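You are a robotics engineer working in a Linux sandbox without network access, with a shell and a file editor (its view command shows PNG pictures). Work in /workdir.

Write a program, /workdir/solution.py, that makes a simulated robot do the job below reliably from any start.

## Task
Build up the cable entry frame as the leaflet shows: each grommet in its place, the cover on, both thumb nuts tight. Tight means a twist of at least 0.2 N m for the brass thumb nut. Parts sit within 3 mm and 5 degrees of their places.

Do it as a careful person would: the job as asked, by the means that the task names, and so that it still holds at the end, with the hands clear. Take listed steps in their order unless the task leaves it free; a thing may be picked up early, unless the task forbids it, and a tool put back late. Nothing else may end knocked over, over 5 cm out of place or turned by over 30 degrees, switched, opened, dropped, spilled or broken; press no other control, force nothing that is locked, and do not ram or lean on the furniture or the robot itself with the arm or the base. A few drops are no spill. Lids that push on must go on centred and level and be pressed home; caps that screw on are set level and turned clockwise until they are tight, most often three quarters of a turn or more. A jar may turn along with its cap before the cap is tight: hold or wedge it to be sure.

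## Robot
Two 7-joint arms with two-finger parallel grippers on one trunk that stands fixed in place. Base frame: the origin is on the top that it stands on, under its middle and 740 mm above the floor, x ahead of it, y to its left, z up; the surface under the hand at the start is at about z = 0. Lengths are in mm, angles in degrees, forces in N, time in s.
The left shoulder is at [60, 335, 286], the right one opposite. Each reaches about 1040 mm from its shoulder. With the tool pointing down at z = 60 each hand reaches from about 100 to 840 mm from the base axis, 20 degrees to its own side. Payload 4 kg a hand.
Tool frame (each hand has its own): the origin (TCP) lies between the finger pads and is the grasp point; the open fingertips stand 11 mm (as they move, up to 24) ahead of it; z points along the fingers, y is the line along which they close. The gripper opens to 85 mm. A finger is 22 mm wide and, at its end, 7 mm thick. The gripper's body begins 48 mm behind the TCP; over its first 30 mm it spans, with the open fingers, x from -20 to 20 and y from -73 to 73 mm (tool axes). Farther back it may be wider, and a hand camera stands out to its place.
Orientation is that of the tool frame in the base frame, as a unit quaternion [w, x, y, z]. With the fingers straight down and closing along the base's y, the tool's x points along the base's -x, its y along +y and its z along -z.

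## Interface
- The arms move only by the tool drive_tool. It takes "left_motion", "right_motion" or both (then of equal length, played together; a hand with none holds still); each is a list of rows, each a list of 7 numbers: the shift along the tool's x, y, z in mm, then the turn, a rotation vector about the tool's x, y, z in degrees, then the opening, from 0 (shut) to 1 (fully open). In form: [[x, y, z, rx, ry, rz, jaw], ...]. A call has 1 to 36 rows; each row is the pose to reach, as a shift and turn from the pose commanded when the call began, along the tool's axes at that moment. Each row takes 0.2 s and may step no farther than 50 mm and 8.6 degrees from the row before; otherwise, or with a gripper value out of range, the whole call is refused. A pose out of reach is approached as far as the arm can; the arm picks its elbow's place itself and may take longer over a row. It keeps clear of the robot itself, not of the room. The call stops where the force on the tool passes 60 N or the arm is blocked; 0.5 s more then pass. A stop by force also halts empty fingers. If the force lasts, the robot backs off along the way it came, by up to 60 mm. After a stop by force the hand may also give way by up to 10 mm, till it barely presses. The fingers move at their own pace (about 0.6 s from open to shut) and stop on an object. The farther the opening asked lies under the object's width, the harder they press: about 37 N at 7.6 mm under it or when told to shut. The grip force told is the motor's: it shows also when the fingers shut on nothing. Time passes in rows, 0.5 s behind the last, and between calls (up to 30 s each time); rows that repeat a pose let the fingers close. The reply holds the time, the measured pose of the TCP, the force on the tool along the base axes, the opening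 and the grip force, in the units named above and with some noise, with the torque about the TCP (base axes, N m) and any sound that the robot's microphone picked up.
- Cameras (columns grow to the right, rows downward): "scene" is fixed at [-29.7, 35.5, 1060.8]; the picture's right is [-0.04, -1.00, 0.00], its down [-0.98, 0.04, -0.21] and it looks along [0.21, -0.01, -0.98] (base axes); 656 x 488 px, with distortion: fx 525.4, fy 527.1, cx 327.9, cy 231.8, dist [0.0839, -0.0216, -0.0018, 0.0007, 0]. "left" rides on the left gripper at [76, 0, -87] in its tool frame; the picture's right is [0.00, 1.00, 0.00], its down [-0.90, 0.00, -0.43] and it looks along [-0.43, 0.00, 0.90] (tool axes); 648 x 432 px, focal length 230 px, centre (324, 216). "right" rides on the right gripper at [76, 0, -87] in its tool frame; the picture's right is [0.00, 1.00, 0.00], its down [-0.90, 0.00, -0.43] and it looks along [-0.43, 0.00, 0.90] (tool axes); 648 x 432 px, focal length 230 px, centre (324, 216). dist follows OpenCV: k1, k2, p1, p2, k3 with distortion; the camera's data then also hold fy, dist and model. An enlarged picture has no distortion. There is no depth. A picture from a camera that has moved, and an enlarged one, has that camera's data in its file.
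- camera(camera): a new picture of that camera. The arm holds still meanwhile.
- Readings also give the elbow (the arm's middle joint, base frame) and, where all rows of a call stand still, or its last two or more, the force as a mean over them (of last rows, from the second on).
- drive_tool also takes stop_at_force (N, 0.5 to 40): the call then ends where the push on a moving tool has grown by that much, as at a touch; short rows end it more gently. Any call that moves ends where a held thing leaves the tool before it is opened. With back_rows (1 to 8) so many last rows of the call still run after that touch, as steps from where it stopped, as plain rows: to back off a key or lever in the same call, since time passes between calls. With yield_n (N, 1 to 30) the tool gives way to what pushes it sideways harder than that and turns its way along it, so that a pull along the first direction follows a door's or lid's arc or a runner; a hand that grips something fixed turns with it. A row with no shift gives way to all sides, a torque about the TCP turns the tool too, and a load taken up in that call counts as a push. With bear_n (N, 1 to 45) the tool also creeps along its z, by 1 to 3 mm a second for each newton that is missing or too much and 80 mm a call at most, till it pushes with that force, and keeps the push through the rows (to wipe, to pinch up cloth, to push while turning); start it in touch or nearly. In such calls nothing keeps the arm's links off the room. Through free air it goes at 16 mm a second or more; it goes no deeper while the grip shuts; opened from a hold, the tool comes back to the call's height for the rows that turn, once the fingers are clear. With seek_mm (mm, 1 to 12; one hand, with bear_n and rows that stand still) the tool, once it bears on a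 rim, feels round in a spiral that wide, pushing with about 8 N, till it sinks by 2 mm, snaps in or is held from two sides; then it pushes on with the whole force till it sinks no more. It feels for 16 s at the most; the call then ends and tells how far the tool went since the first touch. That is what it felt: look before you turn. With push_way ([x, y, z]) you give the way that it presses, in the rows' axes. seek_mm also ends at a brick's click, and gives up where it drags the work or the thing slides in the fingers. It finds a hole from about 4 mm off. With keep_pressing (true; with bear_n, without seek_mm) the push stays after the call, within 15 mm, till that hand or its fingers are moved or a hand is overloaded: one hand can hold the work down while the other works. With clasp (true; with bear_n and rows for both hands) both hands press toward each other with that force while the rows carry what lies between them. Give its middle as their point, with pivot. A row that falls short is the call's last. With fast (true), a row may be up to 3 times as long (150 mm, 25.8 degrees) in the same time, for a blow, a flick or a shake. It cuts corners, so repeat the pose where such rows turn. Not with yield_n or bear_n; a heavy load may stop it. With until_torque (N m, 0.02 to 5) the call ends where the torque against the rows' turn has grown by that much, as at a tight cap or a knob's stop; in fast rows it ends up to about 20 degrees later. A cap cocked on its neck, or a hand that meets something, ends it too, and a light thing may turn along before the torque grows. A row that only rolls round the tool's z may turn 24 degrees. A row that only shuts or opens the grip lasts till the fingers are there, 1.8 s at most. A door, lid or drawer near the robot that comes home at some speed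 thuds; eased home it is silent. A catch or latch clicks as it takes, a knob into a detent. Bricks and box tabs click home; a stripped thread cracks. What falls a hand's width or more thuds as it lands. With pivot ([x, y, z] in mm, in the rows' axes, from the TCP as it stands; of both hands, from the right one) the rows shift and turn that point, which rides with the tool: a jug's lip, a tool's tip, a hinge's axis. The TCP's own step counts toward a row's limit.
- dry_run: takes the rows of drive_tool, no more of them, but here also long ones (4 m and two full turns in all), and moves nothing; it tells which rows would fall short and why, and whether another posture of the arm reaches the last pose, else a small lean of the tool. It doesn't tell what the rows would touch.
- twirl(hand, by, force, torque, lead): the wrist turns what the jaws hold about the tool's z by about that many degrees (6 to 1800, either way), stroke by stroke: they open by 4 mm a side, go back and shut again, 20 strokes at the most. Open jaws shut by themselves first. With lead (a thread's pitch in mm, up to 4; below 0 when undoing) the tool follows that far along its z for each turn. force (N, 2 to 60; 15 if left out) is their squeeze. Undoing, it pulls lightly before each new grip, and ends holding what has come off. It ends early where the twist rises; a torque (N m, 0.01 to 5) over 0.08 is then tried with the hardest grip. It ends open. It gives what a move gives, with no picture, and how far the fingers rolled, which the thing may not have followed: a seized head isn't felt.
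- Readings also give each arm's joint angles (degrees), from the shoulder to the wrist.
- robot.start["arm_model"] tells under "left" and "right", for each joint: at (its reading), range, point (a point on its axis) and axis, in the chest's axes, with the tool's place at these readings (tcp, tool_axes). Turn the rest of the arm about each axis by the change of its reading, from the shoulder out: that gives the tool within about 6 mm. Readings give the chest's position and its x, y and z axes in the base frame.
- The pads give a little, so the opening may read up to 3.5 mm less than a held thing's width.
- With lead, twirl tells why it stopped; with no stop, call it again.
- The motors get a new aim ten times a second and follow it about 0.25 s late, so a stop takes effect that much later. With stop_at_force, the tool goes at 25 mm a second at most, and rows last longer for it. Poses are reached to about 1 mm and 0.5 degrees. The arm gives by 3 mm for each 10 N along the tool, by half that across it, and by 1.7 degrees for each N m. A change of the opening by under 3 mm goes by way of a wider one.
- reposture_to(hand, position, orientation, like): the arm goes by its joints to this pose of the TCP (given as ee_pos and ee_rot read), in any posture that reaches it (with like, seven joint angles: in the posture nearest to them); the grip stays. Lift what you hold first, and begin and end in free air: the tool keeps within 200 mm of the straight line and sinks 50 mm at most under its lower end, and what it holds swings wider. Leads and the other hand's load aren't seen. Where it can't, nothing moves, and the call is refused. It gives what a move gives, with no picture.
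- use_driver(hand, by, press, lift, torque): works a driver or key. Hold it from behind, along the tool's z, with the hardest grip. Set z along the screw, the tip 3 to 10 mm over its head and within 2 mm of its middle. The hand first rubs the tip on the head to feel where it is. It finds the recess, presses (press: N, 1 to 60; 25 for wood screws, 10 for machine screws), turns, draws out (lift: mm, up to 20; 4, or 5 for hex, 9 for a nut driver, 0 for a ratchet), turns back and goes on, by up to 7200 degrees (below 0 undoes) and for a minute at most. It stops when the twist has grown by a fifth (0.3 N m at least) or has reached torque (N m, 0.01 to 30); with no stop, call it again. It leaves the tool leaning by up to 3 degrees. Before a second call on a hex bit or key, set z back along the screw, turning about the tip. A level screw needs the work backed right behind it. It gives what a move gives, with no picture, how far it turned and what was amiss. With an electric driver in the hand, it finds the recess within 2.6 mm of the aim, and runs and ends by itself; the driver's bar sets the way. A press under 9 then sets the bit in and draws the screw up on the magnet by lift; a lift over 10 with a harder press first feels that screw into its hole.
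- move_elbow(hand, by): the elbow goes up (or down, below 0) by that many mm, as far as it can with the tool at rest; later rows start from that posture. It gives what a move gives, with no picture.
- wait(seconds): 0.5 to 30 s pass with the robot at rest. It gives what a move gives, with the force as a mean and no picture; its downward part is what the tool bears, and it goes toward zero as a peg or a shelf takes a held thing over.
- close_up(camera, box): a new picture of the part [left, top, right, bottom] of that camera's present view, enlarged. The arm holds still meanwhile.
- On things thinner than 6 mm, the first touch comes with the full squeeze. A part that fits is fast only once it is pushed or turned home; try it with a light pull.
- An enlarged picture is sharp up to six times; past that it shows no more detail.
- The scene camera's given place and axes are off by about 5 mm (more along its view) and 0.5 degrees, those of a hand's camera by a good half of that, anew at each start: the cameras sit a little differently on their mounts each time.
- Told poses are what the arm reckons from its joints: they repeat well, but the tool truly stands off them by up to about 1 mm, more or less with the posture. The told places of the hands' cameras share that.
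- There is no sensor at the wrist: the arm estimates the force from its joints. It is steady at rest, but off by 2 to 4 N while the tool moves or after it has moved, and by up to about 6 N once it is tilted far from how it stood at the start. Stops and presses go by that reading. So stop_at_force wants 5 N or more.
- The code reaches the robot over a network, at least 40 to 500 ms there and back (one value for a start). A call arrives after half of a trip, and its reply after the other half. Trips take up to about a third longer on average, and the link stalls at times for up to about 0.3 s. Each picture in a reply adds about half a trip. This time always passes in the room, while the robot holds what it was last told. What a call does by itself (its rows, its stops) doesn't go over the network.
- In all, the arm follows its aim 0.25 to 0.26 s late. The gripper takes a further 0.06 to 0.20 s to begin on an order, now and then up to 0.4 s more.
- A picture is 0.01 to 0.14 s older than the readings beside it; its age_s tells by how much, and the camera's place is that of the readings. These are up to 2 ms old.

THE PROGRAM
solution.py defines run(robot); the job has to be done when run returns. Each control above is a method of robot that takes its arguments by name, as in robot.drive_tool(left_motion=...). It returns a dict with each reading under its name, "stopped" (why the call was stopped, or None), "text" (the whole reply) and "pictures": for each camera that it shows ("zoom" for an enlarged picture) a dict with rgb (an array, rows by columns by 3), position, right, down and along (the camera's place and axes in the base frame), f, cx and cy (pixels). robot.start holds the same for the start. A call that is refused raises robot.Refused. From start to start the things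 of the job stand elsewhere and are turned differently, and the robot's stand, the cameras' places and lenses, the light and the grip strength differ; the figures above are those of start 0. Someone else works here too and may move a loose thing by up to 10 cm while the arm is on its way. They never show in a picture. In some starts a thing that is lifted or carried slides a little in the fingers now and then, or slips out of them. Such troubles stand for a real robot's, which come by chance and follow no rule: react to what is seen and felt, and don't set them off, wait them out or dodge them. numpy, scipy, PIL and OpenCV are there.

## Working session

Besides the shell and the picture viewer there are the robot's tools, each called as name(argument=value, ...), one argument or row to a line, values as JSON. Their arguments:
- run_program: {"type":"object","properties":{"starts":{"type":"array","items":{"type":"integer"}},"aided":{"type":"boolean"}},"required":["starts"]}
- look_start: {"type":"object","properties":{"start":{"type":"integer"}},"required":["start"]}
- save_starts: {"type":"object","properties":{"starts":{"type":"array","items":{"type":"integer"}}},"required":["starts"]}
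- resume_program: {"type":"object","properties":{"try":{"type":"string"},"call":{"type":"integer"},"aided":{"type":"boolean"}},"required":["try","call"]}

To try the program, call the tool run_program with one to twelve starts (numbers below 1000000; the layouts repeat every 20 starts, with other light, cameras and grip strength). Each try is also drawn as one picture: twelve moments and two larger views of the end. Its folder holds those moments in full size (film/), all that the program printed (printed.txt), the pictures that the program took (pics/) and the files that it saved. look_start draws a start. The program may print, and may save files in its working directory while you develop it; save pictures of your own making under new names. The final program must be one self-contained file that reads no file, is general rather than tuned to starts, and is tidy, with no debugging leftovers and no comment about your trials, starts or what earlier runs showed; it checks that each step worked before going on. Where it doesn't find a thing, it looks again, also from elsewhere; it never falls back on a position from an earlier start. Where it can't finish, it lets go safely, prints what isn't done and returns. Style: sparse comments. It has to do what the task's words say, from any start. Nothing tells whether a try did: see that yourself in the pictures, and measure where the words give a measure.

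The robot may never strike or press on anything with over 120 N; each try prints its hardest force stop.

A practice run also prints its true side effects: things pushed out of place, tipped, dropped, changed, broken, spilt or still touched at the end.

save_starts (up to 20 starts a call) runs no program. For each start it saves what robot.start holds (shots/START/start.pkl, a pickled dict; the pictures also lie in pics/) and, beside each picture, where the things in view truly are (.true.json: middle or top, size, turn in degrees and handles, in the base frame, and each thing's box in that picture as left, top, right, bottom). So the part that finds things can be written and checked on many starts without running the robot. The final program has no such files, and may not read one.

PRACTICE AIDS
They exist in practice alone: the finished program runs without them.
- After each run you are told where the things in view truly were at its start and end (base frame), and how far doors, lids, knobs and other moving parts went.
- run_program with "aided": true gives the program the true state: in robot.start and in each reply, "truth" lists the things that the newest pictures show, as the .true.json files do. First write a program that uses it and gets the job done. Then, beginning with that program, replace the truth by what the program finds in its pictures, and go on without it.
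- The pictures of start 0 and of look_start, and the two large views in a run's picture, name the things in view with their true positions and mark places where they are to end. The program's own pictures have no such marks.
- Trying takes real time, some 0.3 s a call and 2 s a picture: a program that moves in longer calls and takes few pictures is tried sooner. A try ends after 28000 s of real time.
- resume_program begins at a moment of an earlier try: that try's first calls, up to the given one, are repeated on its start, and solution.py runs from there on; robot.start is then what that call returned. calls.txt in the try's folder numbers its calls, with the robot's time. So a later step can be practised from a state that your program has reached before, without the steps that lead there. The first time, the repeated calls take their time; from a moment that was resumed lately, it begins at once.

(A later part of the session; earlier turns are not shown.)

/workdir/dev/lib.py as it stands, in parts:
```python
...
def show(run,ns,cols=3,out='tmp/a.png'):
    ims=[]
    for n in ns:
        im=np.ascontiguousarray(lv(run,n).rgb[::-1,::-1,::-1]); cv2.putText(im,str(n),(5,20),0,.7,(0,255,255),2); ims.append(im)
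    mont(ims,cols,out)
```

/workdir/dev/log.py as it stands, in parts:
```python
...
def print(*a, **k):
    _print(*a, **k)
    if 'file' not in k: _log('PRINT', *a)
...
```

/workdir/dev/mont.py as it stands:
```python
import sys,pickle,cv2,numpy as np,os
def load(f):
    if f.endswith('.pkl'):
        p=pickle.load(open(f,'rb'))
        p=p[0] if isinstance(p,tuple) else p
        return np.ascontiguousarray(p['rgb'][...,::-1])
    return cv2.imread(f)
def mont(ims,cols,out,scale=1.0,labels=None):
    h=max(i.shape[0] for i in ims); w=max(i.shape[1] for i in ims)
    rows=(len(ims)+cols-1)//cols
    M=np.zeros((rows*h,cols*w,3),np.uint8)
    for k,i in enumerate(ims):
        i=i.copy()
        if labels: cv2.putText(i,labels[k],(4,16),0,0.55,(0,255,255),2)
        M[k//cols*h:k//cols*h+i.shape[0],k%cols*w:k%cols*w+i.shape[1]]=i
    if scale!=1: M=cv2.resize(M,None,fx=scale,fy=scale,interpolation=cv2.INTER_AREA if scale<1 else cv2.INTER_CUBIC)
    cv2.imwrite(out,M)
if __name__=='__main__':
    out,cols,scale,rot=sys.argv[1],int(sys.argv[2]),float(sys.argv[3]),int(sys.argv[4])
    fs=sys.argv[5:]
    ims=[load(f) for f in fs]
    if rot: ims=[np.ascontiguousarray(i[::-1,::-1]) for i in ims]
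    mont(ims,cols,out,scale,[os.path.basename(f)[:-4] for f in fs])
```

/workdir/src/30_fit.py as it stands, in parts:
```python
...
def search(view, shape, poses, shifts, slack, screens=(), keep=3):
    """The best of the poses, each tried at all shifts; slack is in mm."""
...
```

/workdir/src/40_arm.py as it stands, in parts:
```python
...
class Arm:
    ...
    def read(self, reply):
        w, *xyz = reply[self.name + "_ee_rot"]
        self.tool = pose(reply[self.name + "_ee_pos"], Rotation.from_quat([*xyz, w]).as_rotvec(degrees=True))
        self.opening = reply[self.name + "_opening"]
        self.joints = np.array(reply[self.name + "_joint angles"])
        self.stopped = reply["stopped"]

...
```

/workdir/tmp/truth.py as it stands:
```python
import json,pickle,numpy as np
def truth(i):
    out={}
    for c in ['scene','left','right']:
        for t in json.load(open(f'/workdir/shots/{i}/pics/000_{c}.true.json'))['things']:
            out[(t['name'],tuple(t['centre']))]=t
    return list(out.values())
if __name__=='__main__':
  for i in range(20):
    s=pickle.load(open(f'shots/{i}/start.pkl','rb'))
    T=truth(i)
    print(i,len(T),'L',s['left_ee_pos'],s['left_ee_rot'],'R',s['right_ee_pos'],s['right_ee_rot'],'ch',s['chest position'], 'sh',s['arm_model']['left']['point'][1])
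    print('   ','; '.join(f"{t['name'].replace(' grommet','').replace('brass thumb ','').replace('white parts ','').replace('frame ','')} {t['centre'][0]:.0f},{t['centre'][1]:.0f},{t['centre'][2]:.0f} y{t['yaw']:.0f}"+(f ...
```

run_program(
  starts=[67,68,69,70,71,72,73,74],
)

```text
start 67: the program ran to its end; ended at 1322 s after 671 calls; force stops 0; side effects: none; picture: runs/021_start67/film.png
truly, at the start (base frame, mm): grey grommet middle [322.0, -50.0, 12.0], turned 87.0 degrees; blue grommet middle [368.0, 85.0, 12.0], turned 9.0 degrees; black grommet middle [187.0, 379.0, 12.0], turned -59.0 degrees; grey grommet middle [363.0, 21.0, 12.0], turned 64.0 degrees; red grommet middle [368.0, -298.0, 12.0], turned -88.0 degrees; green grommet middle [370.0, -76.0, 12.0], turned 179.0 degrees; red grommet middle [221.0, 190.0, 16.0], turned -115.0 degrees; grey grommet middle [65.0, 139.0, 12.0], turned -7.0 degrees; blue grommet middle [159.0, -47.0, 12.0], turned -27.0 degrees; black grommet middle [171.0, 42.0, 12.0], turned 123.0 degrees; frame cover middle [397.0, 250.0, 7.0], turned 103.0 degrees; brass thumb nut middle [304.0, 32.0, 9.0], turned -166.0 degrees; brass thumb nut middle [138.0, -206.0, 8.0], turned 9.0 degrees; leaflet middle [530.0, -100.0, 133.0], turned -96.0 degrees; white parts tray middle [263.0, 216.0, 6.0], turned -100.0 degrees; white parts tray middle [260.0, -245.0, 6.0], turned -90.0 degrees
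truly, at the end (base frame, mm): grey grommet middle [260.0, -10.0, 67.0], turned 90.0 degrees; blue grommet middle [260.0, 16.0, 44.0], turned 90.0 degrees; black grommet middle [260.0, -62.0, 67.0], turned -90.0 degrees; grey grommet middle [260.0, 42.0, 44.0], turned 90.0 degrees; red grommet middle [260.0, -62.0, 44.0], turned -90.0 degrees; green grommet middle [260.0, 42.0, 67.0], turned -90.0 degrees; red grommet middle [260.0, 16.0, 67.0], turned -90.0 degrees; grey grommet middle [260.0, -36.0, 44.0], turned 90.0 degrees; blue grommet middle [260.0, -36.0, 67.0], turned -90.0 degrees; black grommet middle [260.0, -10.0, 44.0], turned 90.0 degrees; frame cover middle [260.0, -10.0, 85.0], turned 90.0 degrees; brass thumb nut middle [260.0, -85.0, 99.0], turned -62.0 degrees; brass thumb nut middle [260.0, 65.0, 99.0], turned 94.0 degrees; notebook middle [555.0, 410.0, 7.0], turned 6.0 degrees; white parts tray middle [260.0, -245.0, 6.0], turned -90.0 degrees; white parts tray middle [263.0, 216.0, 6.0], turned -100.0 degrees
The leaflet shows, from the mark on: bottom row grey blue black grey red - top row green red grey blue black
Looking again: the fingers missed the blue grommet
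INJECT 217 transit blue
Looking again: injected slip
INJECT 522 transit cover
Looking again: injected slip
INJECT 646 transit nut
Looking again: injected slip
INJECT 905 side nut
Looking again: injected slip
Looking again: the fingers missed the nut
Done: all grommets are in place, the cover is on and both nuts are tight.
t 1322 cpu 383 looks 126 mem 337

start 68: the program ran to its end; ended at 1355 s after 660 calls; force stops 0; side effects: none; picture: runs/021_start68/film.png
truly, at the start (base frame, mm): grey grommet middle [361.0, -39.0, 12.0], turned 150.0 degrees; blue grommet middle [197.0, 97.0, 12.0], turned 29.0 degrees; black grommet middle [435.0, 126.0, 12.0], turned -166.0 degrees; grey grommet middle [140.0, 95.0, 12.0], turned -136.0 degrees; red grommet middle [418.0, -19.0, 12.0], turned 59.0 degrees; green grommet middle [398.0, 431.0, 12.0], turned -83.0 degrees; red grommet middle [449.0, 339.0, 12.0], turned 63.0 degrees; grey grommet middle [295.0, 267.0, 16.0], turned -78.0 degrees; blue grommet middle [394.0, 46.0, 12.0], turned -140.0 degrees; black grommet middle [387.0, -153.0, 12.0], turned -82.0 degrees; frame cover middle [508.0, 251.0, 7.0], turned -167.0 degrees; brass thumb nut middle [184.0, -314.0, 8.0], turned 139.0 degrees; brass thumb nut middle [244.0, -131.0, 12.0], turned -87.0 degrees; leaflet middle [593.0, -59.0, 133.0], turned -82.0 degrees; white parts tray middle [248.0, -177.0, 6.0], turned -100.0 degrees; white parts tray middle [327.0, 270.0, 6.0], turned -91.0 degrees
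truly, at the end (base frame, mm): grey grommet middle [310.0, 40.0, 67.0], turned 90.0 degrees; blue grommet middle [310.0, 14.0, 67.0], turned 90.0 degrees; black grommet middle [310.0, 40.0, 44.0], turned -90.0 degrees; grey grommet middle [310.0, 14.0, 44.0], turned -90.0 degrees; red grommet middle [310.0, -12.0, 44.0], turned 90.0 degrees; green grommet middle [310.0, 92.0, 67.0], turned -90.0 degrees; red grommet middle [310.0, 66.0, 67.0], turned -90.0 degrees; grey grommet middle [310.0, 92.0, 44.0], turned -90.0 degrees; blue grommet middle [310.0, 66.0, 44.0], turned -90.0 degrees; black grommet middle [310.0, -12.0, 67.0], turned 90.0 degrees; frame cover middle [310.0, 40.0, 85.0], turned 90.0 degrees; brass thumb nut middle [310.0, -35.0, 99.0], turned -175.0 degrees; brass thumb nut middle [310.0, 115.0, 99.0], turned 179.0 degrees; white parts tray middle [327.0, 270.0, 6.0], turned -91.0 degrees; notebook middle [605.0, 460.0, 7.0], turned 6.0 degrees
The leaflet shows, from the mark on: bottom row grey blue black grey red - top row green red grey blue black
Looking again: the grey grommet is not where it was seen
INJECT 211 rib black
Looking again: injected slip
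INJECT 630 side cover
Looking again: injected slip
INJECT 740 transit nut
Looking again: injected slip
Looking again: the left hand stopped: stopped in row 1 (left hand): the held thing left the tool; the commanded pose is now the measured one
Looking again: the left hand stopped: stopped in row 1 (left hand): the held thing left the tool; the commanded pose is now the measured one
Done: all grommets are in place, the cover is on and both nuts are tight.
t 1355 cpu 406 looks 121 mem 329

start 69: the program ran to its end; ended at 3785 s after 1184 calls; force stops 0; side effects: none; picture: runs/021_start69/film.png
truly, at the start (base frame, mm): grey grommet middle [361.0, 83.0, 12.0], turned 24.0 degrees; blue grommet middle [360.0, 200.0, 12.0], turned 48.0 degrees; black grommet middle [176.0, -51.0, 12.0], turned 11.0 degrees; grey grommet middle [81.0, 154.0, 12.0], turned -86.0 degrees; red grommet middle [392.0, -253.0, 12.0], turned 8.0 degrees; green grommet middle [142.0, 73.0, 12.0], turned 57.0 degrees; red grommet middle [160.0, 358.0, 12.0], turned -163.0 degrees; blue grommet middle [109.0, -209.0, 12.0], turned -122.0 degrees; black grommet middle [345.0, -6.0, 12.0], turned -175.0 degrees; frame cover middle [424.0, 353.0, 7.0], turned -91.0 degrees; brass thumb nut middle [313.0, -133.0, 12.0], turned 90.0 degrees; brass thumb nut middle [141.0, -110.0, 8.0], turned 116.0 degrees; notebook middle [555.0, 460.0, 7.0], turned 6.0 degrees; leaflet middle [531.0, 11.0, 133.0], turned -85.0 degrees; white parts tray middle [260.0, 275.0, 6.0], turned -90.0 degrees; white parts tray middle [260.0, -195.0, 6.0], turned -90.0 degrees
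truly, at the end (base frame, mm): grey grommet middle [260.0, 92.0, 44.0], turned 90.0 degrees; blue grommet middle [260.0, 14.0, 67.0], turned 90.0 degrees; black grommet middle [260.0, 40.0, 44.0], turned -90.0 degrees; grey grommet middle [260.0, 14.0, 44.0], turned -90.0 degrees; red grommet middle [260.0, -12.0, 44.0], turned 90.0 degrees; green grommet middle [260.0, 92.0, 67.0], turned 90.0 degrees; red grommet middle [260.0, 66.0, 67.0], turned 90.0 degrees; grey grommet middle [260.0, 40.0, 67.0], turned -90.0 degrees; blue grommet middle [260.0, 66.0, 44.0], turned 90.0 degrees; black grommet middle [260.0, -12.0, 67.0], turned 90.0 degrees; frame cover middle [209.0, 37.0, 11.0], turned -83.0 degrees; brass thumb nut middle [313.0, -133.0, 12.0], turned 90.0 degrees; brass thumb nut middle [141.0, -110.0, 8.0], turned 116.0 degrees; white parts tray middle [260.0, 275.0, 6.0], turned -90.0 degrees; notebook middle [555.0, 460.0, 7.0], turned 6.0 degrees
The leaflet shows, from the mark on: bottom row grey blue black grey red - top row green red grey blue black
Looking again: the left hand stopped: stopped in row 12 (left hand): the held thing left the tool; the commanded pose is now the measured one
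Looking again: the grey grommet is not where it was seen
Looking again: the right hand stopped: stopped in row 9 (right hand): the held thing left the tool; the commanded pose is now the measured one
INJECT 633 rib grey
Looking again: injected slip
INJECT 903 side cover
Looking again: injected slip
Looking again: no hand gets at the cover
Looking again: nothing is seen of: cover
Looking again: the cover is not where it was seen
Looking again: nothing is seen of: cover
Looking again: nothing is seen of: cover
Looking again: no hand gets at the cover
Looking again: no hand gets at the cover
Looking again: no hand gets at the cover
Looking again: no hand gets at the cover
Looking again: no hand gets at the cover
Looking again: no hand gets at the cover
Not done, still to be fitted: cover, nut, nut
t 3785 cpu 1907 looks 291 mem 342

start 70: the program ran to its end; ended at 1320 s after 659 calls; force stops 0; side effects: none; picture: runs/021_start70/film.png
truly, at the start (base frame, mm): grey grommet middle [112.0, -168.0, 12.0], turned -161.0 degrees; blue grommet middle [196.0, 89.0, 12.0], turned 16.0 degrees; black grommet middle [436.0, 306.0, 12.0], turned -86.0 degrees; grey grommet middle [106.0, 235.0, 12.0], turned -155.0 degrees; red grommet middle [187.0, -267.0, 12.0], turned -133.0 degrees; green grommet middle [335.0, 111.0, 12.0], turned -176.0 degrees; red grommet middle [130.0, 133.0, 12.0], turned -48.0 degrees; grey grommet middle [401.0, 427.0, 12.0], turned -14.0 degrees; blue grommet middle [390.0, -197.0, 12.0], turned -80.0 degrees; black grommet middle [317.0, -59.0, 16.0], turned 141.0 degrees; frame cover middle [375.0, 303.0, 7.0], turned -89.0 degrees; brass thumb nut middle [335.0, 35.0, 8.0], turned 153.0 degrees; brass thumb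 nut middle [136.0, -67.0, 8.0], turned -152.0 degrees; leaflet middle [539.0, -5.0, 133.0], turned -96.0 degrees; white parts tray middle [260.0, 325.0, 6.0], turned -90.0 degrees; white parts tray middle [276.0, -125.0, 6.0], turned -88.0 degrees
truly, at the end (base frame, mm): grey grommet middle [260.0, 64.0, 44.0], turned -90.0 degrees; blue grommet middle [260.0, 64.0, 67.0], turned -90.0 degrees; black grommet middle [260.0, 90.0, 44.0], turned -90.0 degrees; grey grommet middle [260.0, 90.0, 67.0], turned 90.0 degrees; red grommet middle [260.0, 116.0, 67.0], turned 90.0 degrees; green grommet middle [260.0, 142.0, 67.0], turned 90.0 degrees; red grommet middle [260.0, 38.0, 44.0], turned -90.0 degrees; grey grommet middle [260.0, 142.0, 44.0], turned -90.0 degrees; blue grommet middle [260.0, 116.0, 44.0], turned -90.0 degrees; black grommet middle [260.0, 38.0, 67.0], turned 90.0 degrees; frame cover middle [260.0, 90.0, 85.0], turned -90.0 degrees; brass thumb nut middle [260.0, 15.0, 99.0], turned -171.0 degrees; brass thumb nut middle [260.0, 165.0, 99.0], turned 47.0 degrees; white parts tray middle [260.0, 325.0, 6.0], turned -90.0 degrees; notebook middle [555.0, 510.0, 7.0], turned 6.0 degrees; clear cover middle [290.0, -840.0, 23.0], turned -90.0 degrees
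The leaflet shows, from the mark on: bottom row grey blue black grey red - top row green red grey blue black
Looking again: the right hand stopped: stopped in row 12 (right hand): the held thing left the tool; the commanded pose is now the measured one
Looking again: the green grommet is not where it was seen
INJECT 386 side green
Looking again: injected slip
INJECT 666 over cover
Looking again: injected slip
INJECT 745 transit nut
Looking again: injected slip
INJECT 1004 over nut
Looking again: injected slip
Looking again: the left hand stopped: it fell short of its goal
Done: all grommets are in place, the cover is on and both nuts are tight.
t 1320 cpu 407 looks 124 mem 337

start 71: the program ran to its end; ended at 1608 s after 734 calls; force stops 0; side effects: none; picture: runs/021_start71/film.png
truly, at the start (base frame, mm): grey grommet middle [221.0, -95.0, 12.0], turned -69.0 degrees; blue grommet middle [200.0, 386.0, 12.0], turned -131.0 degrees; black grommet middle [116.0, 245.0, 12.0], turned 48.0 degrees; grey grommet middle [381.0, 136.0, 12.0], turned 32.0 degrees; red grommet middle [353.0, -72.0, 16.0], turned 27.0 degrees; green grommet middle [444.0, 279.0, 12.0], turned -34.0 degrees; red grommet middle [220.0, 187.0, 12.0], turned 52.0 degrees; grey grommet middle [381.0, 199.0, 12.0], turned -142.0 degrees; blue grommet middle [177.0, 265.0, 12.0], turned 56.0 degrees; black grommet middle [405.0, 66.0, 12.0], turned 95.0 degrees; frame cover middle [288.0, 579.0, 7.0], turned -158.0 degrees; brass thumb nut middle [426.0, 157.0, 8.0], turned -91.0 degrees; brass thumb nut middle [187.0, 135.0, 8.0], turned 47.0 degrees; leaflet middle [586.0, 61.0, 133.0], turned -94.0 degrees; white parts tray middle [350.0, -71.0, 6.0], turned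 -77.0 degrees; white parts tray middle [310.0, 425.0, 6.0], turned -90.0 degrees
truly, at the end (base frame, mm): grey grommet middle [310.0, 190.0, 67.0], turned -90.0 degrees; blue grommet middle [310.0, 216.0, 44.0], turned -90.0 degrees; black grommet middle [310.0, 138.0, 67.0], turned 90.0 degrees; grey grommet middle [310.0, 242.0, 44.0], turned 90.0 degrees; red grommet middle [310.0, 216.0, 67.0], turned 90.0 degrees; green grommet middle [310.0, 242.0, 67.0], turned -90.0 degrees; red grommet middle [310.0, 138.0, 44.0], turned 90.0 degrees; grey grommet middle [310.0, 164.0, 44.0], turned -90.0 degrees; blue grommet middle [310.0, 164.0, 67.0], turned 90.0 degrees; black grommet middle [310.0, 190.0, 44.0], turned 90.0 degrees; frame cover middle [311.0, 189.0, 85.0], turned -90.0 degrees; brass thumb nut middle [310.0, 265.0, 99.0], turned 94.0 degrees; brass thumb nut middle [310.0, 115.0, 99.0], turned -73.0 degrees; white parts tray middle [310.0, 425.0, 6.0], turned -90.0 degrees; clear cover middle [340.0, -740.0, 23.0], turned -90.0 degrees
The leaflet shows, from the mark on: bottom row grey blue black grey red - top row green red grey blue black
INJECT 378 side grey
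Looking again: injected slip
INJECT 674 transit cover
Looking again: injected slip
Looking again: the left hand stopped: stopped in row 1 (left hand): the held thing left the tool; the commanded pose is now the measured one
INJECT 929 low nut
Looking again: injected slip
Looking again: the left hand stopped: stopped in row 3 (left hand): the held thing left the tool; the commanded pose is now the measured one
INJECT 1242 transit nut
Looking again: injected slip
Done: all grommets are in place, the cover is on and both nuts are tight.
t 1608 cpu 311 looks 121 mem 336

start 72: the program ran to its end; ended at 1207 s after 624 calls; force stops 0; side effects: none; picture: runs/021_start72/film.png
truly, at the start (base frame, mm): grey grommet middle [351.0, 32.0, 12.0], turned 162.0 degrees; blue grommet middle [143.0, -140.0, 12.0], turned -53.0 degrees; black grommet middle [381.0, 361.0, 12.0], turned 59.0 degrees; grey grommet middle [49.0, 246.0, 12.0], turned -156.0 degrees; red grommet middle [465.0, -273.0, 12.0], turned 148.0 degrees; green grommet middle [380.0, 141.0, 12.0], turned -59.0 degrees; red grommet middle [423.0, 85.0, 12.0], turned -133.0 degrees; grey grommet middle [172.0, -65.0, 12.0], turned -95.0 degrees; blue grommet middle [363.0, 97.0, 12.0], turned -89.0 degrees; black grommet middle [374.0, -328.0, 12.0], turned 163.0 degrees; frame cover middle [315.0, 436.0, 7.0], turned -8.0 degrees; brass thumb nut middle [168.0, 8.0, 8.0], turned -153.0 degrees; brass thumb nut middle [306.0, 81.0, 9.0], turned -43.0 degrees; leaflet middle [561.0, -23.0, 133.0], turned -92.0 degrees; white parts tray middle [260.0, -195.0, 6.0], turned -90.0 degrees; white parts tray middle [260.0, 275.0, 6.0], turned -90.0 degrees
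truly, at the end (base frame, mm): grey grommet middle [260.0, 92.0, 44.0], turned 90.0 degrees; blue grommet middle [260.0, 14.0, 67.0], turned -90.0 degrees; black grommet middle [260.0, 40.0, 44.0], turned 90.0 degrees; grey grommet middle [260.0, 40.0, 67.0], turned 90.0 degrees; red grommet middle [260.0, 66.0, 67.0], turned -90.0 degrees; green grommet middle [260.0, 92.0, 67.0], turned -90.0 degrees; red grommet middle [260.0, -12.0, 44.0], turned -90.0 degrees; grey grommet middle [260.0, 14.0, 44.0], turned -90.0 degrees; blue grommet middle [260.0, 66.0, 44.0], turned -90.0 degrees; black grommet middle [260.0, -12.0, 67.0], turned -90.0 degrees; frame cover middle [260.0, 40.0, 85.0], turned -90.0 degrees; brass thumb nut middle [260.0, -35.0, 99.0], turned -171.0 degrees; brass thumb nut middle [260.0, 115.0, 99.0], turned -3.0 degrees; white parts tray middle [260.0, 275.0, 6.0], turned -90.0 degrees; notebook middle [555.0, 460.0, 7.0], turned 6.0 degrees
The leaflet shows, from the mark on: bottom row grey blue black grey red - top row green red grey blue black
Looking again: the black grommet is not where it was seen
INJECT 386 transit red
Looking again: injected slip
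INJECT 554 over cover
Looking again: injected slip
INJECT 635 transit nut
Looking again: injected slip
INJECT 947 low nut
Looking again: injected slip
Looking again: the left hand stopped: stopped in row 4 (left hand): the held thing left the tool; the commanded pose is now the measured one
Done: all grommets are in place, the cover is on and both nuts are tight.
t 1207 cpu 326 looks 112 mem 340

start 73: the program ran to its end; ended at 1448 s after 640 calls; force stops 0; side effects: none; picture: runs/021_start73/film.png
truly, at the start (base frame, mm): grey grommet middle [370.0, -117.0, 16.0], turned -1.0 degrees; blue grommet middle [202.0, 103.0, 12.0], turned 63.0 degrees; black grommet middle [385.0, 261.0, 12.0], turned -110.0 degrees; grey grommet middle [249.0, 300.0, 16.0], turned -161.0 degrees; red grommet middle [200.0, 36.0, 12.0], turned -132.0 degrees; green grommet middle [140.0, 99.0, 12.0], turned -150.0 degrees; red grommet middle [466.0, 303.0, 12.0], turned -122.0 degrees; grey grommet middle [398.0, 147.0, 12.0], turned 66.0 degrees; blue grommet middle [253.0, 153.0, 12.0], turned -40.0 degrees; black grommet middle [161.0, -163.0, 12.0], turned 104.0 degrees; frame cover middle [427.0, 451.0, 7.0], turned 117.0 degrees; brass thumb nut middle [369.0, 71.0, 8.0], turned -99.0 degrees; brass thumb nut middle [440.0, -5.0, 8.0], turned 147.0 degrees; leaflet middle [585.0, 8.0, 133.0], turned -89.0 degrees; white parts tray middle [324.0, -159.0, 6.0], turned -85.0 degrees; white parts tray middle [215.0, 349.0, 6.0], turned -92.0 degrees
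truly, at the end (base frame, mm): grey grommet middle [310.0, 142.0, 44.0], turned -90.0 degrees; blue grommet middle [310.0, 116.0, 44.0], turned 90.0 degrees; black grommet middle [310.0, 90.0, 44.0], turned -90.0 degrees; grey grommet middle [310.0, 90.0, 67.0], turned -90.0 degrees; red grommet middle [310.0, 116.0, 67.0], turned 90.0 degrees; green grommet middle [310.0, 142.0, 67.0], turned -90.0 degrees; red grommet middle [310.0, 38.0, 44.0], turned -90.0 degrees; grey grommet middle [310.0, 64.0, 44.0], turned 90.0 degrees; blue grommet middle [310.0, 64.0, 67.0], turned -90.0 degrees; black grommet middle [310.0, 38.0, 67.0], turned 90.0 degrees; frame cover middle [310.0, 90.0, 85.0], turned 90.0 degrees; brass thumb nut middle [310.0, 165.0, 99.0], turned -90.0 degrees; brass thumb nut middle [310.0, 15.0, 99.0], turned 49.0 degrees; white parts tray middle [215.0, 349.0, 6.0], turned -92.0 degrees; clear cover middle [340.0, -840.0, 23.0], turned -90.0 degrees; notebook middle [605.0, 510.0, 7.0], turned 6.0 degrees
The leaflet shows, from the mark on: bottom row grey blue black grey red - top row green red grey blue black
INJECT 97 rib red
Looking again: injected slip
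Looking again: the grey grommet is not where it was seen
INJECT 621 side cover
Looking again: injected slip
INJECT 742 wrong nut
Looking again: injected slip
Looking again: the fingers missed the nut
INJECT 1167 transit nut
Looking again: injected slip
Done: all grommets are in place, the cover is on and both nuts are tight.
t 1448 cpu 414 looks 120 mem 341

start 74: the program ran to its end; ended at 1638 s after 770 calls; force stops 1, the hardest at 60 N; side effects: none; picture: runs/021_start74/film.png
truly, at the start (base frame, mm): grey grommet middle [316.0, -367.0, 16.0], turned 66.0 degrees; blue grommet middle [371.0, 234.0, 12.0], turned -84.0 degrees; black grommet middle [154.0, -138.0, 12.0], turned -41.0 degrees; grey grommet middle [152.0, -78.0, 12.0], turned 169.0 degrees; red grommet middle [111.0, -250.0, 12.0], turned 115.0 degrees; green grommet middle [277.0, 300.0, 12.0], turned 121.0 degrees; red grommet middle [354.0, -189.0, 12.0], turned -7.0 degrees; grey grommet middle [150.0, 128.0, 12.0], turned 59.0 degrees; blue grommet middle [205.0, -98.0, 12.0], turned -118.0 degrees; black grommet middle [297.0, -424.0, 16.0], turned 103.0 degrees; frame cover middle [378.0, 83.0, 7.0], turned 82.0 degrees; brass thumb nut middle [189.0, -303.0, 10.0], turned 152.0 degrees; brass thumb nut middle [401.0, -446.0, 8.0], turned -162.0 degrees; leaflet middle [555.0, -179.0, 133.0], turned -88.0 degrees; white parts tray middle [264.0, -355.0, 6.0], turned -97.0 degrees
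truly, at the end (base frame, mm): grey grommet middle [260.0, -136.0, 44.0], turned 90.0 degrees; blue grommet middle [260.0, -84.0, 44.0], turned -90.0 degrees; black grommet middle [260.0, -110.0, 44.0], turned -90.0 degrees; grey grommet middle [260.0, -58.0, 44.0], turned 90.0 degrees; red grommet middle [260.0, -84.0, 67.0], turned -90.0 degrees; green grommet middle [260.0, -58.0, 67.0], turned 90.0 degrees; red grommet middle [260.0, -162.0, 44.0], turned -90.0 degrees; grey grommet middle [260.0, -110.0, 67.0], turned 90.0 degrees; blue grommet middle [260.0, -136.0, 67.0], turned 90.0 degrees; black grommet middle [260.0, -162.0, 67.0], turned -90.0 degrees; frame cover middle [260.0, -111.0, 85.0], turned 90.0 degrees; brass thumb nut middle [260.0, -185.0, 99.0], turned -178.0 degrees; brass thumb nut middle [260.0, -35.0, 99.0], turned 61.0 degrees; white parts tray middle [265.0, -355.0, 6.0], turned -97.0 degrees
The leaflet shows, from the mark on: bottom row grey blue black grey red - top row green red grey blue black
INJECT 92 over red
Looking again: injected slip
Looking again: the blue grommet is not where it was seen
Looking again: the left hand stopped: stopped in row 2 (left hand): the force on the tool passed its limit at 60 N (the readings are from after the stop); the commanded pose is now the measured one
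INJECT 704 side cover
Looking again: injected slip
INJECT 1035 wrong nut
Looking again: injected slip
Looking again: the fingers missed the nut
INJECT 1343 transit nut
Looking again: injected slip
Done: all grommets are in place, the cover is on and both nuts are tight.
t 1638 cpu 670 looks 152 mem 329
```

```bash
cd /workdir; t=$(grep "passed its limit" runs/021_start74/log.txt | head -1 | awk '{print int($1)}'); W=230 tmp/L 021_start74 $((t-30)) $((t+12)) a | grep -v recognise | tail -24
```

```text
 438.9 259 = follow left 2 [[ 157.7 -189. 31.5] h76.2 [ 0. -0.]] err[ 0.3 -0.1 -0. ] F[1.2, 0.4, 0.9] Tz-0.07 o20.0 g25.5 q[59, 54, -36, 88, 37, 51, -4] 
 440.3 259 = follow left 4 [[ 157.2 -188.9 76.4] h76.2 [ 0. -0.2]] err[-0.3 0. -0.1] F[0.9, 0.2, -0.6] Tz-0.03 o20.0 g25.4 q[58, 50, -39, 86, 36, 56, -3] 
 440.3 259 > insert (<red [52. 0. 43.5] yaw0.0 z[0.0, 0.0, 1.0] s1.00>)
 443.1 259 = follow left 11 [[ 260.9 -162.5 134.5] h90.2 [-0.1 0.1]] err[0.3 0.1 0.2] F[0.9, -0.8, -0.1] Tz-0.13 o20.0 g25.0 q[46, 45, -39, 82, 30, 63, -1] 
 443.1 259 look 52 left f720
 443.1 260 = in_hand 0.99
 443.1 260 = measure_load [-0.3 -0.1 19. ] lean [-0.4 0.4]
 444.6 260 = follow left 2 [[ 260.8 -163.3 126.5] h89.7 [ 0.4 -0.2]] err[ 0.3 -0.2 5.5] F[-0.1, 2.2, 9.1] Tz-0.07 o20.0 g25.1 q[47, 46, -39, 82, 30, 63, 0] 
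 446.4 260 = follow left 2 [[ 264.7 -165. 113.1] h90.0 [-0.2 -0. ]] err[ 4.2 -1.9 1.1] F[6.3, 0.6, 30.3] Tz-0.13 o20.0 g23.7 q[47, 47, -38, 83, 31, 61, -1] 
 447.4 260 = follow left 2 [[ 264. -164.3 111.9] h90.4 [-0.1 0.2]] err[ 3.5 -1.2 -0.1] F[11.2, -3.1, 27.9] Tz-0.08 o20.0 g24.4 q[47, 47, -38, 83, 31, 60, -1] 
 448.4 260 = follow left 2 [[ 262.5 -164.1 111.1] h89.9 [ 0.1 -0.2]] err[ 2. -1. -0.9] F[13.7, -6.8, 23.7] Tz-0.05 o20.0 g24.1 q[47, 48, -38, 83, 31, 60, -1] 
 449.5 260 = follow left 2 [[ 254.5 -157.3 98.8] h89.2 [ 0.7 -1.3]] err[ -6. 5.8 -13.2] F[1.5, 0.8, -0.4] Tz-0.2 o20.0 g24.0 q[47, 48, -37, 84, 31, 60, -1] FAILED stopped in row 2 (left hand): the force on the tool passed its limi
 449.5 260 PRINT Looking again: the left hand stopped: stopped in row 2 (left hand): the force on the tool passed its limit at 60 N (the readings are from after the stop); the commanded pose is now the measured one
 449.5 260 > clear_hand ()
 449.5 260 > put_down ()
 449.5 260 look 53 left f856
 449.5 260 = in_hand 0.95
 449.5 260 = measure_load [-1.5 0. 8.7] lean [-0.4 0.4]
 453.4 260 = follow left 13 [[ 347.9 -141.1 52. ] h89.2 [ 0.3 -0.5]] err[-0.1 0.5 0.3] F[0.7, -0.1, -0.1] Tz-0.23 o20.0 g23.9 q[40, 54, -36, 81, 34, 57, 7] 
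 455.3 260 = follow left 2 [[ 347.3 -141.4 24.1] h89.2 [ 0.3 -0.5]] err[-0.7 0.2 0.4] F[1.2, -0.1, 0.2] Tz-0.08 o20.0 g24.4 q[40, 57, -34, 82, 36, 54, 6] 
 455.3 260 > release ()
 456.6 260 = follow left 2 [[ 347.3 -141.5 24. ] h89.2 [ 0.3 -0.5]] err[-0.4 0. 0.1] F[1.3, -0.5, -0.2] Tz-0.06 o28.4 g0.0 q[40, 57, -34, 82, 36, 54, 6] 
 458.0 260 = follow left 4 [[ 347.7 -141.5 69. ] h89.2 [ 0.3 -0.5]] err[0. 0.1 0.1] F[1.8, -0.7, -1.8] Tz-0.37 o28.4 g0.1 q[40, 53, -36, 80, 33, 58, 8] 
 458.0 260 > survey ()
```

```bash
cd /workdir; W=210 tmp/L 021_start69 900 1100 | grep -v recognise | head -50
```

```text
 902.9 313 INJECT side <cover [228.6 39.9 130.1] yaw89.6 z[-0.0, -0.0, 1.0] s1.00>
 905.5 313 PRINT Looking again: injected slip
 905.5 313 > clear_hand ()
 905.5 313 > release (65.00)
 908.3 313 > survey ()
 914.4 313 > park (left)
 922.7 346 = survey < [259.9 40. 0.1] yaw-90.0 z[-0.0, 0.0, 1.0] s1.00>
 922.7 346 > search_frame ()
 957.6 346 = over_seat 0.24 h 21.46 <cover [260.7 40. 85.2] yaw-90.0 z[-0.0, 0.0, 1.0] s1.00>
 957.6 359 = find_strays (){'cover': 1}
 957.6 362 = choose (<cover [211.5 37.3 9.8] yaw96.8 z[-0.0, 1.0, 0.05] s0.60>, <cover [ 0. 0. 85.] yaw0.0 z[0.0, 0.0, 1.0] s1.00>)
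 957.6 366 > park (right)
 987.5 397 = look_again <cover [209.4 36.6 11.1] yaw97.4 z[-0.02, -0.23, 0.97] s1.00>
1022.2 401 = look_again <cover [208.3 37. 9.8] yaw97.3 z[-0.02, -0.08, 1.0] s1.00>
1022.2 403 > park (left)
1040.1 407 = look_again <cover [208.7 35.6 8.5] yaw97.3 z[-0.02, -0.02, 1.0] s1.00>
1040.1 410 > park (right)
1059.1 441 = look_again <cover [209.4 36.9 11.1] yaw97.4 z[-0.02, -0.23, 0.97] s1.00>
1093.8 444 = look_again <cover [208.4 36.9 10.1] yaw97.3 z[-0.02, -0.08, 1.0] s1.00>
1093.8 446 > park (left)
```

```bash
cd /workdir; W=200 tmp/L 021_start74 85 215 s | grep -v recognise | head -50; cat > tmp/s1.py <<'E'
exec(open('dev/lib.py').read())
import re
L=open('runs/021_start74/log.txt').read().split('> search_frame')[1]
n=int(re.search(r'look (\d+)',L)[1]); print(n)
show('021_start74',[n,52,53],3)
E
python tmp/s1.py
```

```text
 91.8 64 INJECT over <red [ 261.1 -162.3 115. ] yaw-90.1 z[0.0, 0.0, 1.0] s1.00>
 94.4 64 PRINT Looking again: injected slip
 94.4 64 > clear_hand ()
 94.4 64 > release (65.00)
 97.0 64 > survey ()
 103.5 64 > park (left)
 110.2 120 = survey < [ 260.7 -110.8 0.1] yaw-90.0 z[0.0, 0.0, 1.0] s1.00>
 < [ 555.2 -179.1 -0.1] yaw-88.3 z[0.0, -0.0, 1.0] s1.00>
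 < [657.8 0. 0. ] yaw0.0 z[0.0, 0.0, 1.0] s1.00>
 < [239.9 141.6 0.2] yaw95.7 z[0.0, 0.0, 1.0] s1.00>
 < [ 263.6 -355. -0.1] yaw83.3 z[-0.0, 0.0, 1.0] s1.00>
 <cover [380.2 83. 5.4] yaw82.5 z[0.02, -0.15, 0.99] s0.89>
 <nut [ 401. -446.5 7.5] yaw0.0 z[0.04, -0.01, 1.0] s1.00>
 <red [ 110.9 -251. 12.1] yaw116.8 z[-0.03, 0.01, 1.0] s0.78>
 <grey [ 315.4 -367.6 22.4] yaw65.0 z[-0.0, 0.02, 1.0] s0.75>
 <green [278.2 300.8 11.6] yaw120.1 z[0.01, -0.02, 1.0] s0.75>
 <black [ 153.4 -138.9 11.6] yaw138.0 z[0.02, -0.01, 1.0] s0.72>
 <blue [372.4 234.8 11.6] yaw95.0 z[0.0, -0.01, 1.0] s0.71>
 <black [ 296.4 -424.1 15.4] yaw104.2 z[-0.02, -0.01, 1.0] s0.69>
 <grey [151.7 -79.2 11.8] yaw-8.2 z[0.01, -0.03, 1.0] s0.67>
 <nut [ 188.5 -299.7 8.1] yaw0.1 z[-0.02, 0.02, 1.0] s0.67>
 <grey [150.9 128.4 11.9] yaw58.4 z[-0.0, 0.0, 1.0] s0.65>
 <blue [204.6 -98.9 11.7] yaw62.5 z[0.0, -0.0, 1.0] s0.61>
 <grey [ 316.1 -425.5 23.7] yaw118.2 z[-1.0, 0.01, 0.03] s0.48>
 <grey [364.2 5.7 21.5] yaw78.1 z[0.01, 0.05, 1.0] s0.45>
 <red [ 236.3 -178.6 10.1] yaw89.2 z[-0.0, 1.0, -0.02] s0.45>
 <green [487.1 308.3 11.8] yaw71.4 z[0.0, 0.01, 1.0] s0.43>
 <green [566.2 352.3 11.3] yaw95.8 z[-0.08, 0.02, 1.0] s0.43>
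 110.2 120 > search_frame ()
 144.8 120 = over_seat 0.37 h -0.09 <grey [259.8 -58.7 43.3] yaw-90.0 z[0.0, 0.0, 1.0] s1.00>
 144.8 120 = over_seat 0.27 h -0.99 <blue [259.8 -84.7 43.3] yaw-90.0 z[0.0, 0.0, 1.0] s1.00>
 144.8 120 = over_seat 0.22 h 1.82 <black [ 259.7 -110.7 43.4] yaw-90.0 z[0.0, 0.0, 1.0] s1.00>
 144.8 120 = over_seat 0.30 h 41.56 <grey [ 259.7 -136.7 43.4] yaw-90.0 z[0.0, 0.0, 1.0] s1.00>
 144.8 120 = over_seat 0.30 h 21.09 <red [ 259.7 -162.7 43.5] yaw-90.0 z[0.0, 0.0, 1.0] s1.00>
 144.8 120 = over_seat 0.17 h 18.25 <green [259.7 -58.6 66.3] yaw-90.0 z[0.0, 0.0, 1.0] s1.00>
 144.8 120 = over_seat 0.25 h 18.29 <red [259.7 -84.6 66.3] yaw-90.0 z[0.0, 0.0, 1.0] s1.00>
 144.8 120 = over_seat 0.19 h 18.21 <grey [ 259.7 -110.6 66.4] yaw-90.0 z[0.0, 0.0, 1.0] s1.00>
 144.8 120 = over_seat 0.27 h 18.44 <blue [ 259.7 -136.6 66.4] yaw-90.0 z[0.0, 0.0, 1.0] s1.00>
 144.8 120 = over_seat 0.28 h -1.29 <black [ 259.7 -162.6 66.5] yaw-90.0 z[0.0, 0.0, 1.0] s1.00>
 144.8 133 = find_strays (){'red': 1}
 144.8 133 > park (right)
 167.6 134 = over_seat 0.28 h 23.40 <grey [260.6 -58.5 43.5] yaw-90.0 z[0.0, 0.0, 1.0] s1.00>
 167.6 134 = over_seat 0.23 h 23.45 <blue [260.6 -84.5 43.6] yaw-90.0 z[0.0, 0.0, 1.0] s1.00>
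 167.6 134 = over_seat 0.25 h 43.81 <black [ 260.6 -110.5 43.6] yaw-90.0 z[0.0, 0.0, 1.0] s1.00>
 167.6 134 = over_seat 0.28 h -0.73 <grey [ 260.6 -136.5 43.6] yaw-90.0 z[0.0, 0.0, 1.0] s1.00>
 167.6 134 = over_seat 0.26 h 20.95 <red [ 260.5 -162.5 43.7] yaw-90.0 z[0.0, 0.0, 1.0] s1.00>
 167.6 134 = over_seat 0.28 h 0.46 <green [260.6 -58.5 66.5] yaw-90.0 z[0.0, 0.0, 1.0] s1.00>
 167.6 134 = over_seat 0.25 h -2.54 <red [260.6 -84.5 66.6] yaw-90.0 z[0.0, 0.0, 1.0] s1.00>
 167.6 134 = over_seat 0.31 h -2.86 <grey [ 260.5 -110.5 66.6] yaw-90.0 z[0.0, 0.0, 1.0] s1.00>
 167.6 134 = over_seat 0.22 h 0.65 <blue [ 260.5 -136.5 66.6] yaw-90.0 z[0.0, 0.0, 1.0] s1.00>
23
```

View /workdir/tmp/a.png

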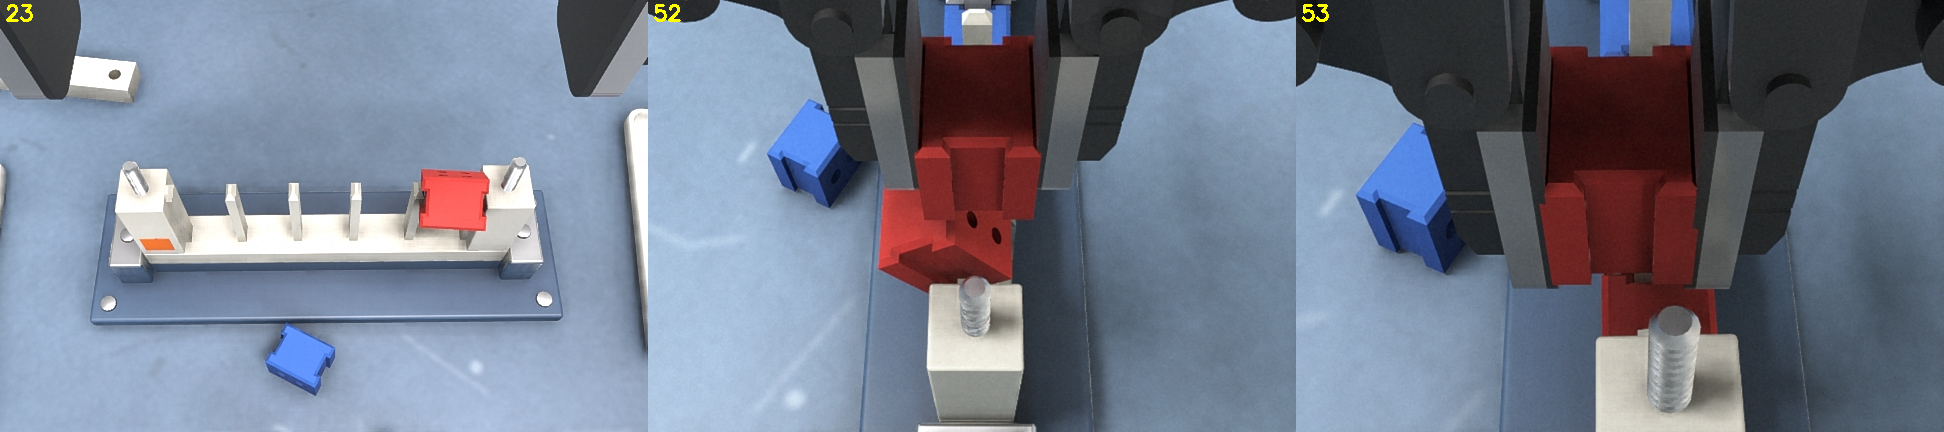

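```bash
cd /workdir; W=190 tmp/L 021_start69 957 1330 a | grep -v "recognise\|= follow" | head -60; cat > tmp/s1.py <<'E'
exec(open('dev/lib.py').read())
import re
L=open('runs/021_start69/log.txt').read().split('INJECT side')[1].split('= choose')[1]
ns=[int(n) for n in re.findall(r' look (\d+)',L)]
L=open('runs/021_start69/log.txt').read().split('INJECT side')[1].split('> search_frame')[1]
ns=[int(re.search(r' look (\d+)',L)[1])]+ns[:5]; print(ns)
show('021_start69',ns,3)
E
python tmp/s1.py
```

```text
 957.6 346 look 105 right f690
 957.6 346 = over_seat 0.24 h 21.46 <cover [260.7 40. 85.2] yaw-90.0 z[-0.0, 0.0, 1.0] s1.00>
 957.6 359 = find_strays (){'cover': 1}
 957.6 362 = plan (63.00, <grasp left [[211.5 37.3 44.3] h30.0 [-0. -0.]] w0 j0 direct=False>)
 957.6 362 = choose (<cover [211.5 37.3 9.8] yaw96.8 z[-0.0, 1.0, 0.05] s0.60>, <cover [ 0. 0. 85.] yaw0.0 z[0.0, 0.0, 1.0] s1.00>)
 957.6 366 = plan (63.00, <grasp left [[211.5 37.3 44.3] h30.0 [-0. -0.]] w0 j0 direct=False>)
 957.6 366 > park (right)
 987.5 366 look 106 left f571
 987.5 397 = look_again <cover [209.4 36.6 11.1] yaw97.4 z[-0.02, -0.23, 0.97] s1.00>
 987.5 399 = plan (15.30, <grasp left [[204. 36.4 34.6] h97.5 [-13.1 1.3]] w20 j25 direct=True>)
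1022.2 399 look 107 left f360
1022.2 401 = look_again <cover [208.3 37. 9.8] yaw97.3 z[-0.02, -0.08, 1.0] s1.00>
1022.2 403 = plan (35.99, <grasp right [[197.9 102.5 31.9] h-83.3 [ 4.8 -16. ]] w20 j25 direct=False>)
1022.2 403 > park (left)
1040.1 403 look 108 right f523
1040.1 407 = look_again <cover [208.7 35.6 8.5] yaw97.3 z[-0.02, -0.02, 1.0] s1.00>
1040.1 410 = plan (63.00, <grasp left [[208.7 35.6 40.7] h30.0 [-0. -0.]] w0 j0 direct=False>)
1040.1 410 > park (right)
1059.1 410 look 109 left f558
1059.1 441 = look_again <cover [209.4 36.9 11.1] yaw97.4 z[-0.02, -0.23, 0.97] s1.00>
1059.1 443 = plan (15.13, <grasp left [[203.9 36.7 34.6] h97.6 [-13.2 1.2]] w20 j25 direct=True>)
1093.8 443 look 110 left f360
1093.8 444 = look_again <cover [208.4 36.9 10.1] yaw97.3 z[-0.02, -0.08, 1.0] s1.00>
1093.8 446 = plan (36.21, <grasp right [[198.1 102.3 32.3] h-83.3 [ 4.8 -16. ]] w20 j25 direct=False>)
1093.8 446 > park (left)
1110.2 446 look 111 right f517
1110.2 450 = look_again <cover [208.4 35.7 8.2] yaw97.2 z[-0.02, -0.02, 1.0] s1.00>
1110.2 453 = plan (63.00, <grasp left [[208.4 35.7 40.5] h30.0 [-0. -0.]] w0 j0 direct=False>)
1110.2 453 > park (right)
1129.3 453 look 112 left f564
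1129.3 484 = look_again <cover [209.6 36.9 11.1] yaw97.4 z[-0.02, -0.23, 0.97] s1.00>
1129.3 486 = plan (15.33, <grasp left [[204. 36.7 34.6] h97.5 [-13.2 1.2]] w20 j25 direct=True>)
1164.0 486 look 113 left f362
1164.0 487 = look_again <cover [208.3 37.1 10.1] yaw97.3 z[-0.02, -0.08, 1.0] s1.00>
1164.0 489 = plan (35.84, <grasp right [[197.9 102.5 32.3] h-83.3 [ 4.8 -16. ]] w20 j25 direct=False>)
1164.0 489 > park (left)
1180.8 489 UNWIND left [123.4 41.2 69.6 132.6 -51.1 34.8 64.5] -> [ 23.8 18.6 58.7 84.7 -15.8 85.5 -145.2] True [[452. 455.4 347.3] h-0.1 [0.1 0. ]]
1199.1 489 look 114 right f517
1199.1 491 = look_again <cover [208.5 35.2 7.9] yaw97.3 z[-0.02, -0.02, 1.0] s1.00>
1199.1 494 = plan (63.00, <grasp left [[208.5 35.2 40.2] h30.0 [-0. -0.]] w0 j0 direct=False>)
1199.1 494 > park (right)
1216.3 494 look 115 left f564
1216.3 525 = look_again <cover [209.3 36.7 11. ] yaw97.4 z[-0.02, -0.23, 0.97] s1.00>
1216.3 526 = plan (14.84, <grasp left [[203.7 36.4 34.6] h97.6 [-13.2 1.2]] w20 j25 direct=True>)
1251.0 526 look 116 left f360
1251.0 528 = look_again <cover [208.5 37.1 10. ] yaw97.3 z[-0.02, -0.08, 1.0] s1.00>
1251.0 530 = plan (36.12, <grasp right [[198.1 102.4 32.2] h-83.3 [ 4.8 -15.9]] w20 j25 direct=False>)
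1251.0 530 > park (left)
1268.4 530 look 117 right f517
1268.4 532 = look_again <cover [208.8 34.7 8.2] yaw97.2 z[-0.03, -0.03, 1.0] s1.00>
1268.4 532 PRINT Looking again: no hand gets at the cover
1268.4 532 > clear_hand ()
1268.4 532 > release (65.00)
1273.3 532 > survey ()
1277.2 532 look 118 right f502
1277.2 532 look 119 right f507
1280.8 532 look 120 right f502
1280.8 532 look 121 right f507
1280.8 532 > park (right)
1285.4 532 look 122 left f502
[105, 106, 107, 108, 109, 110]
```

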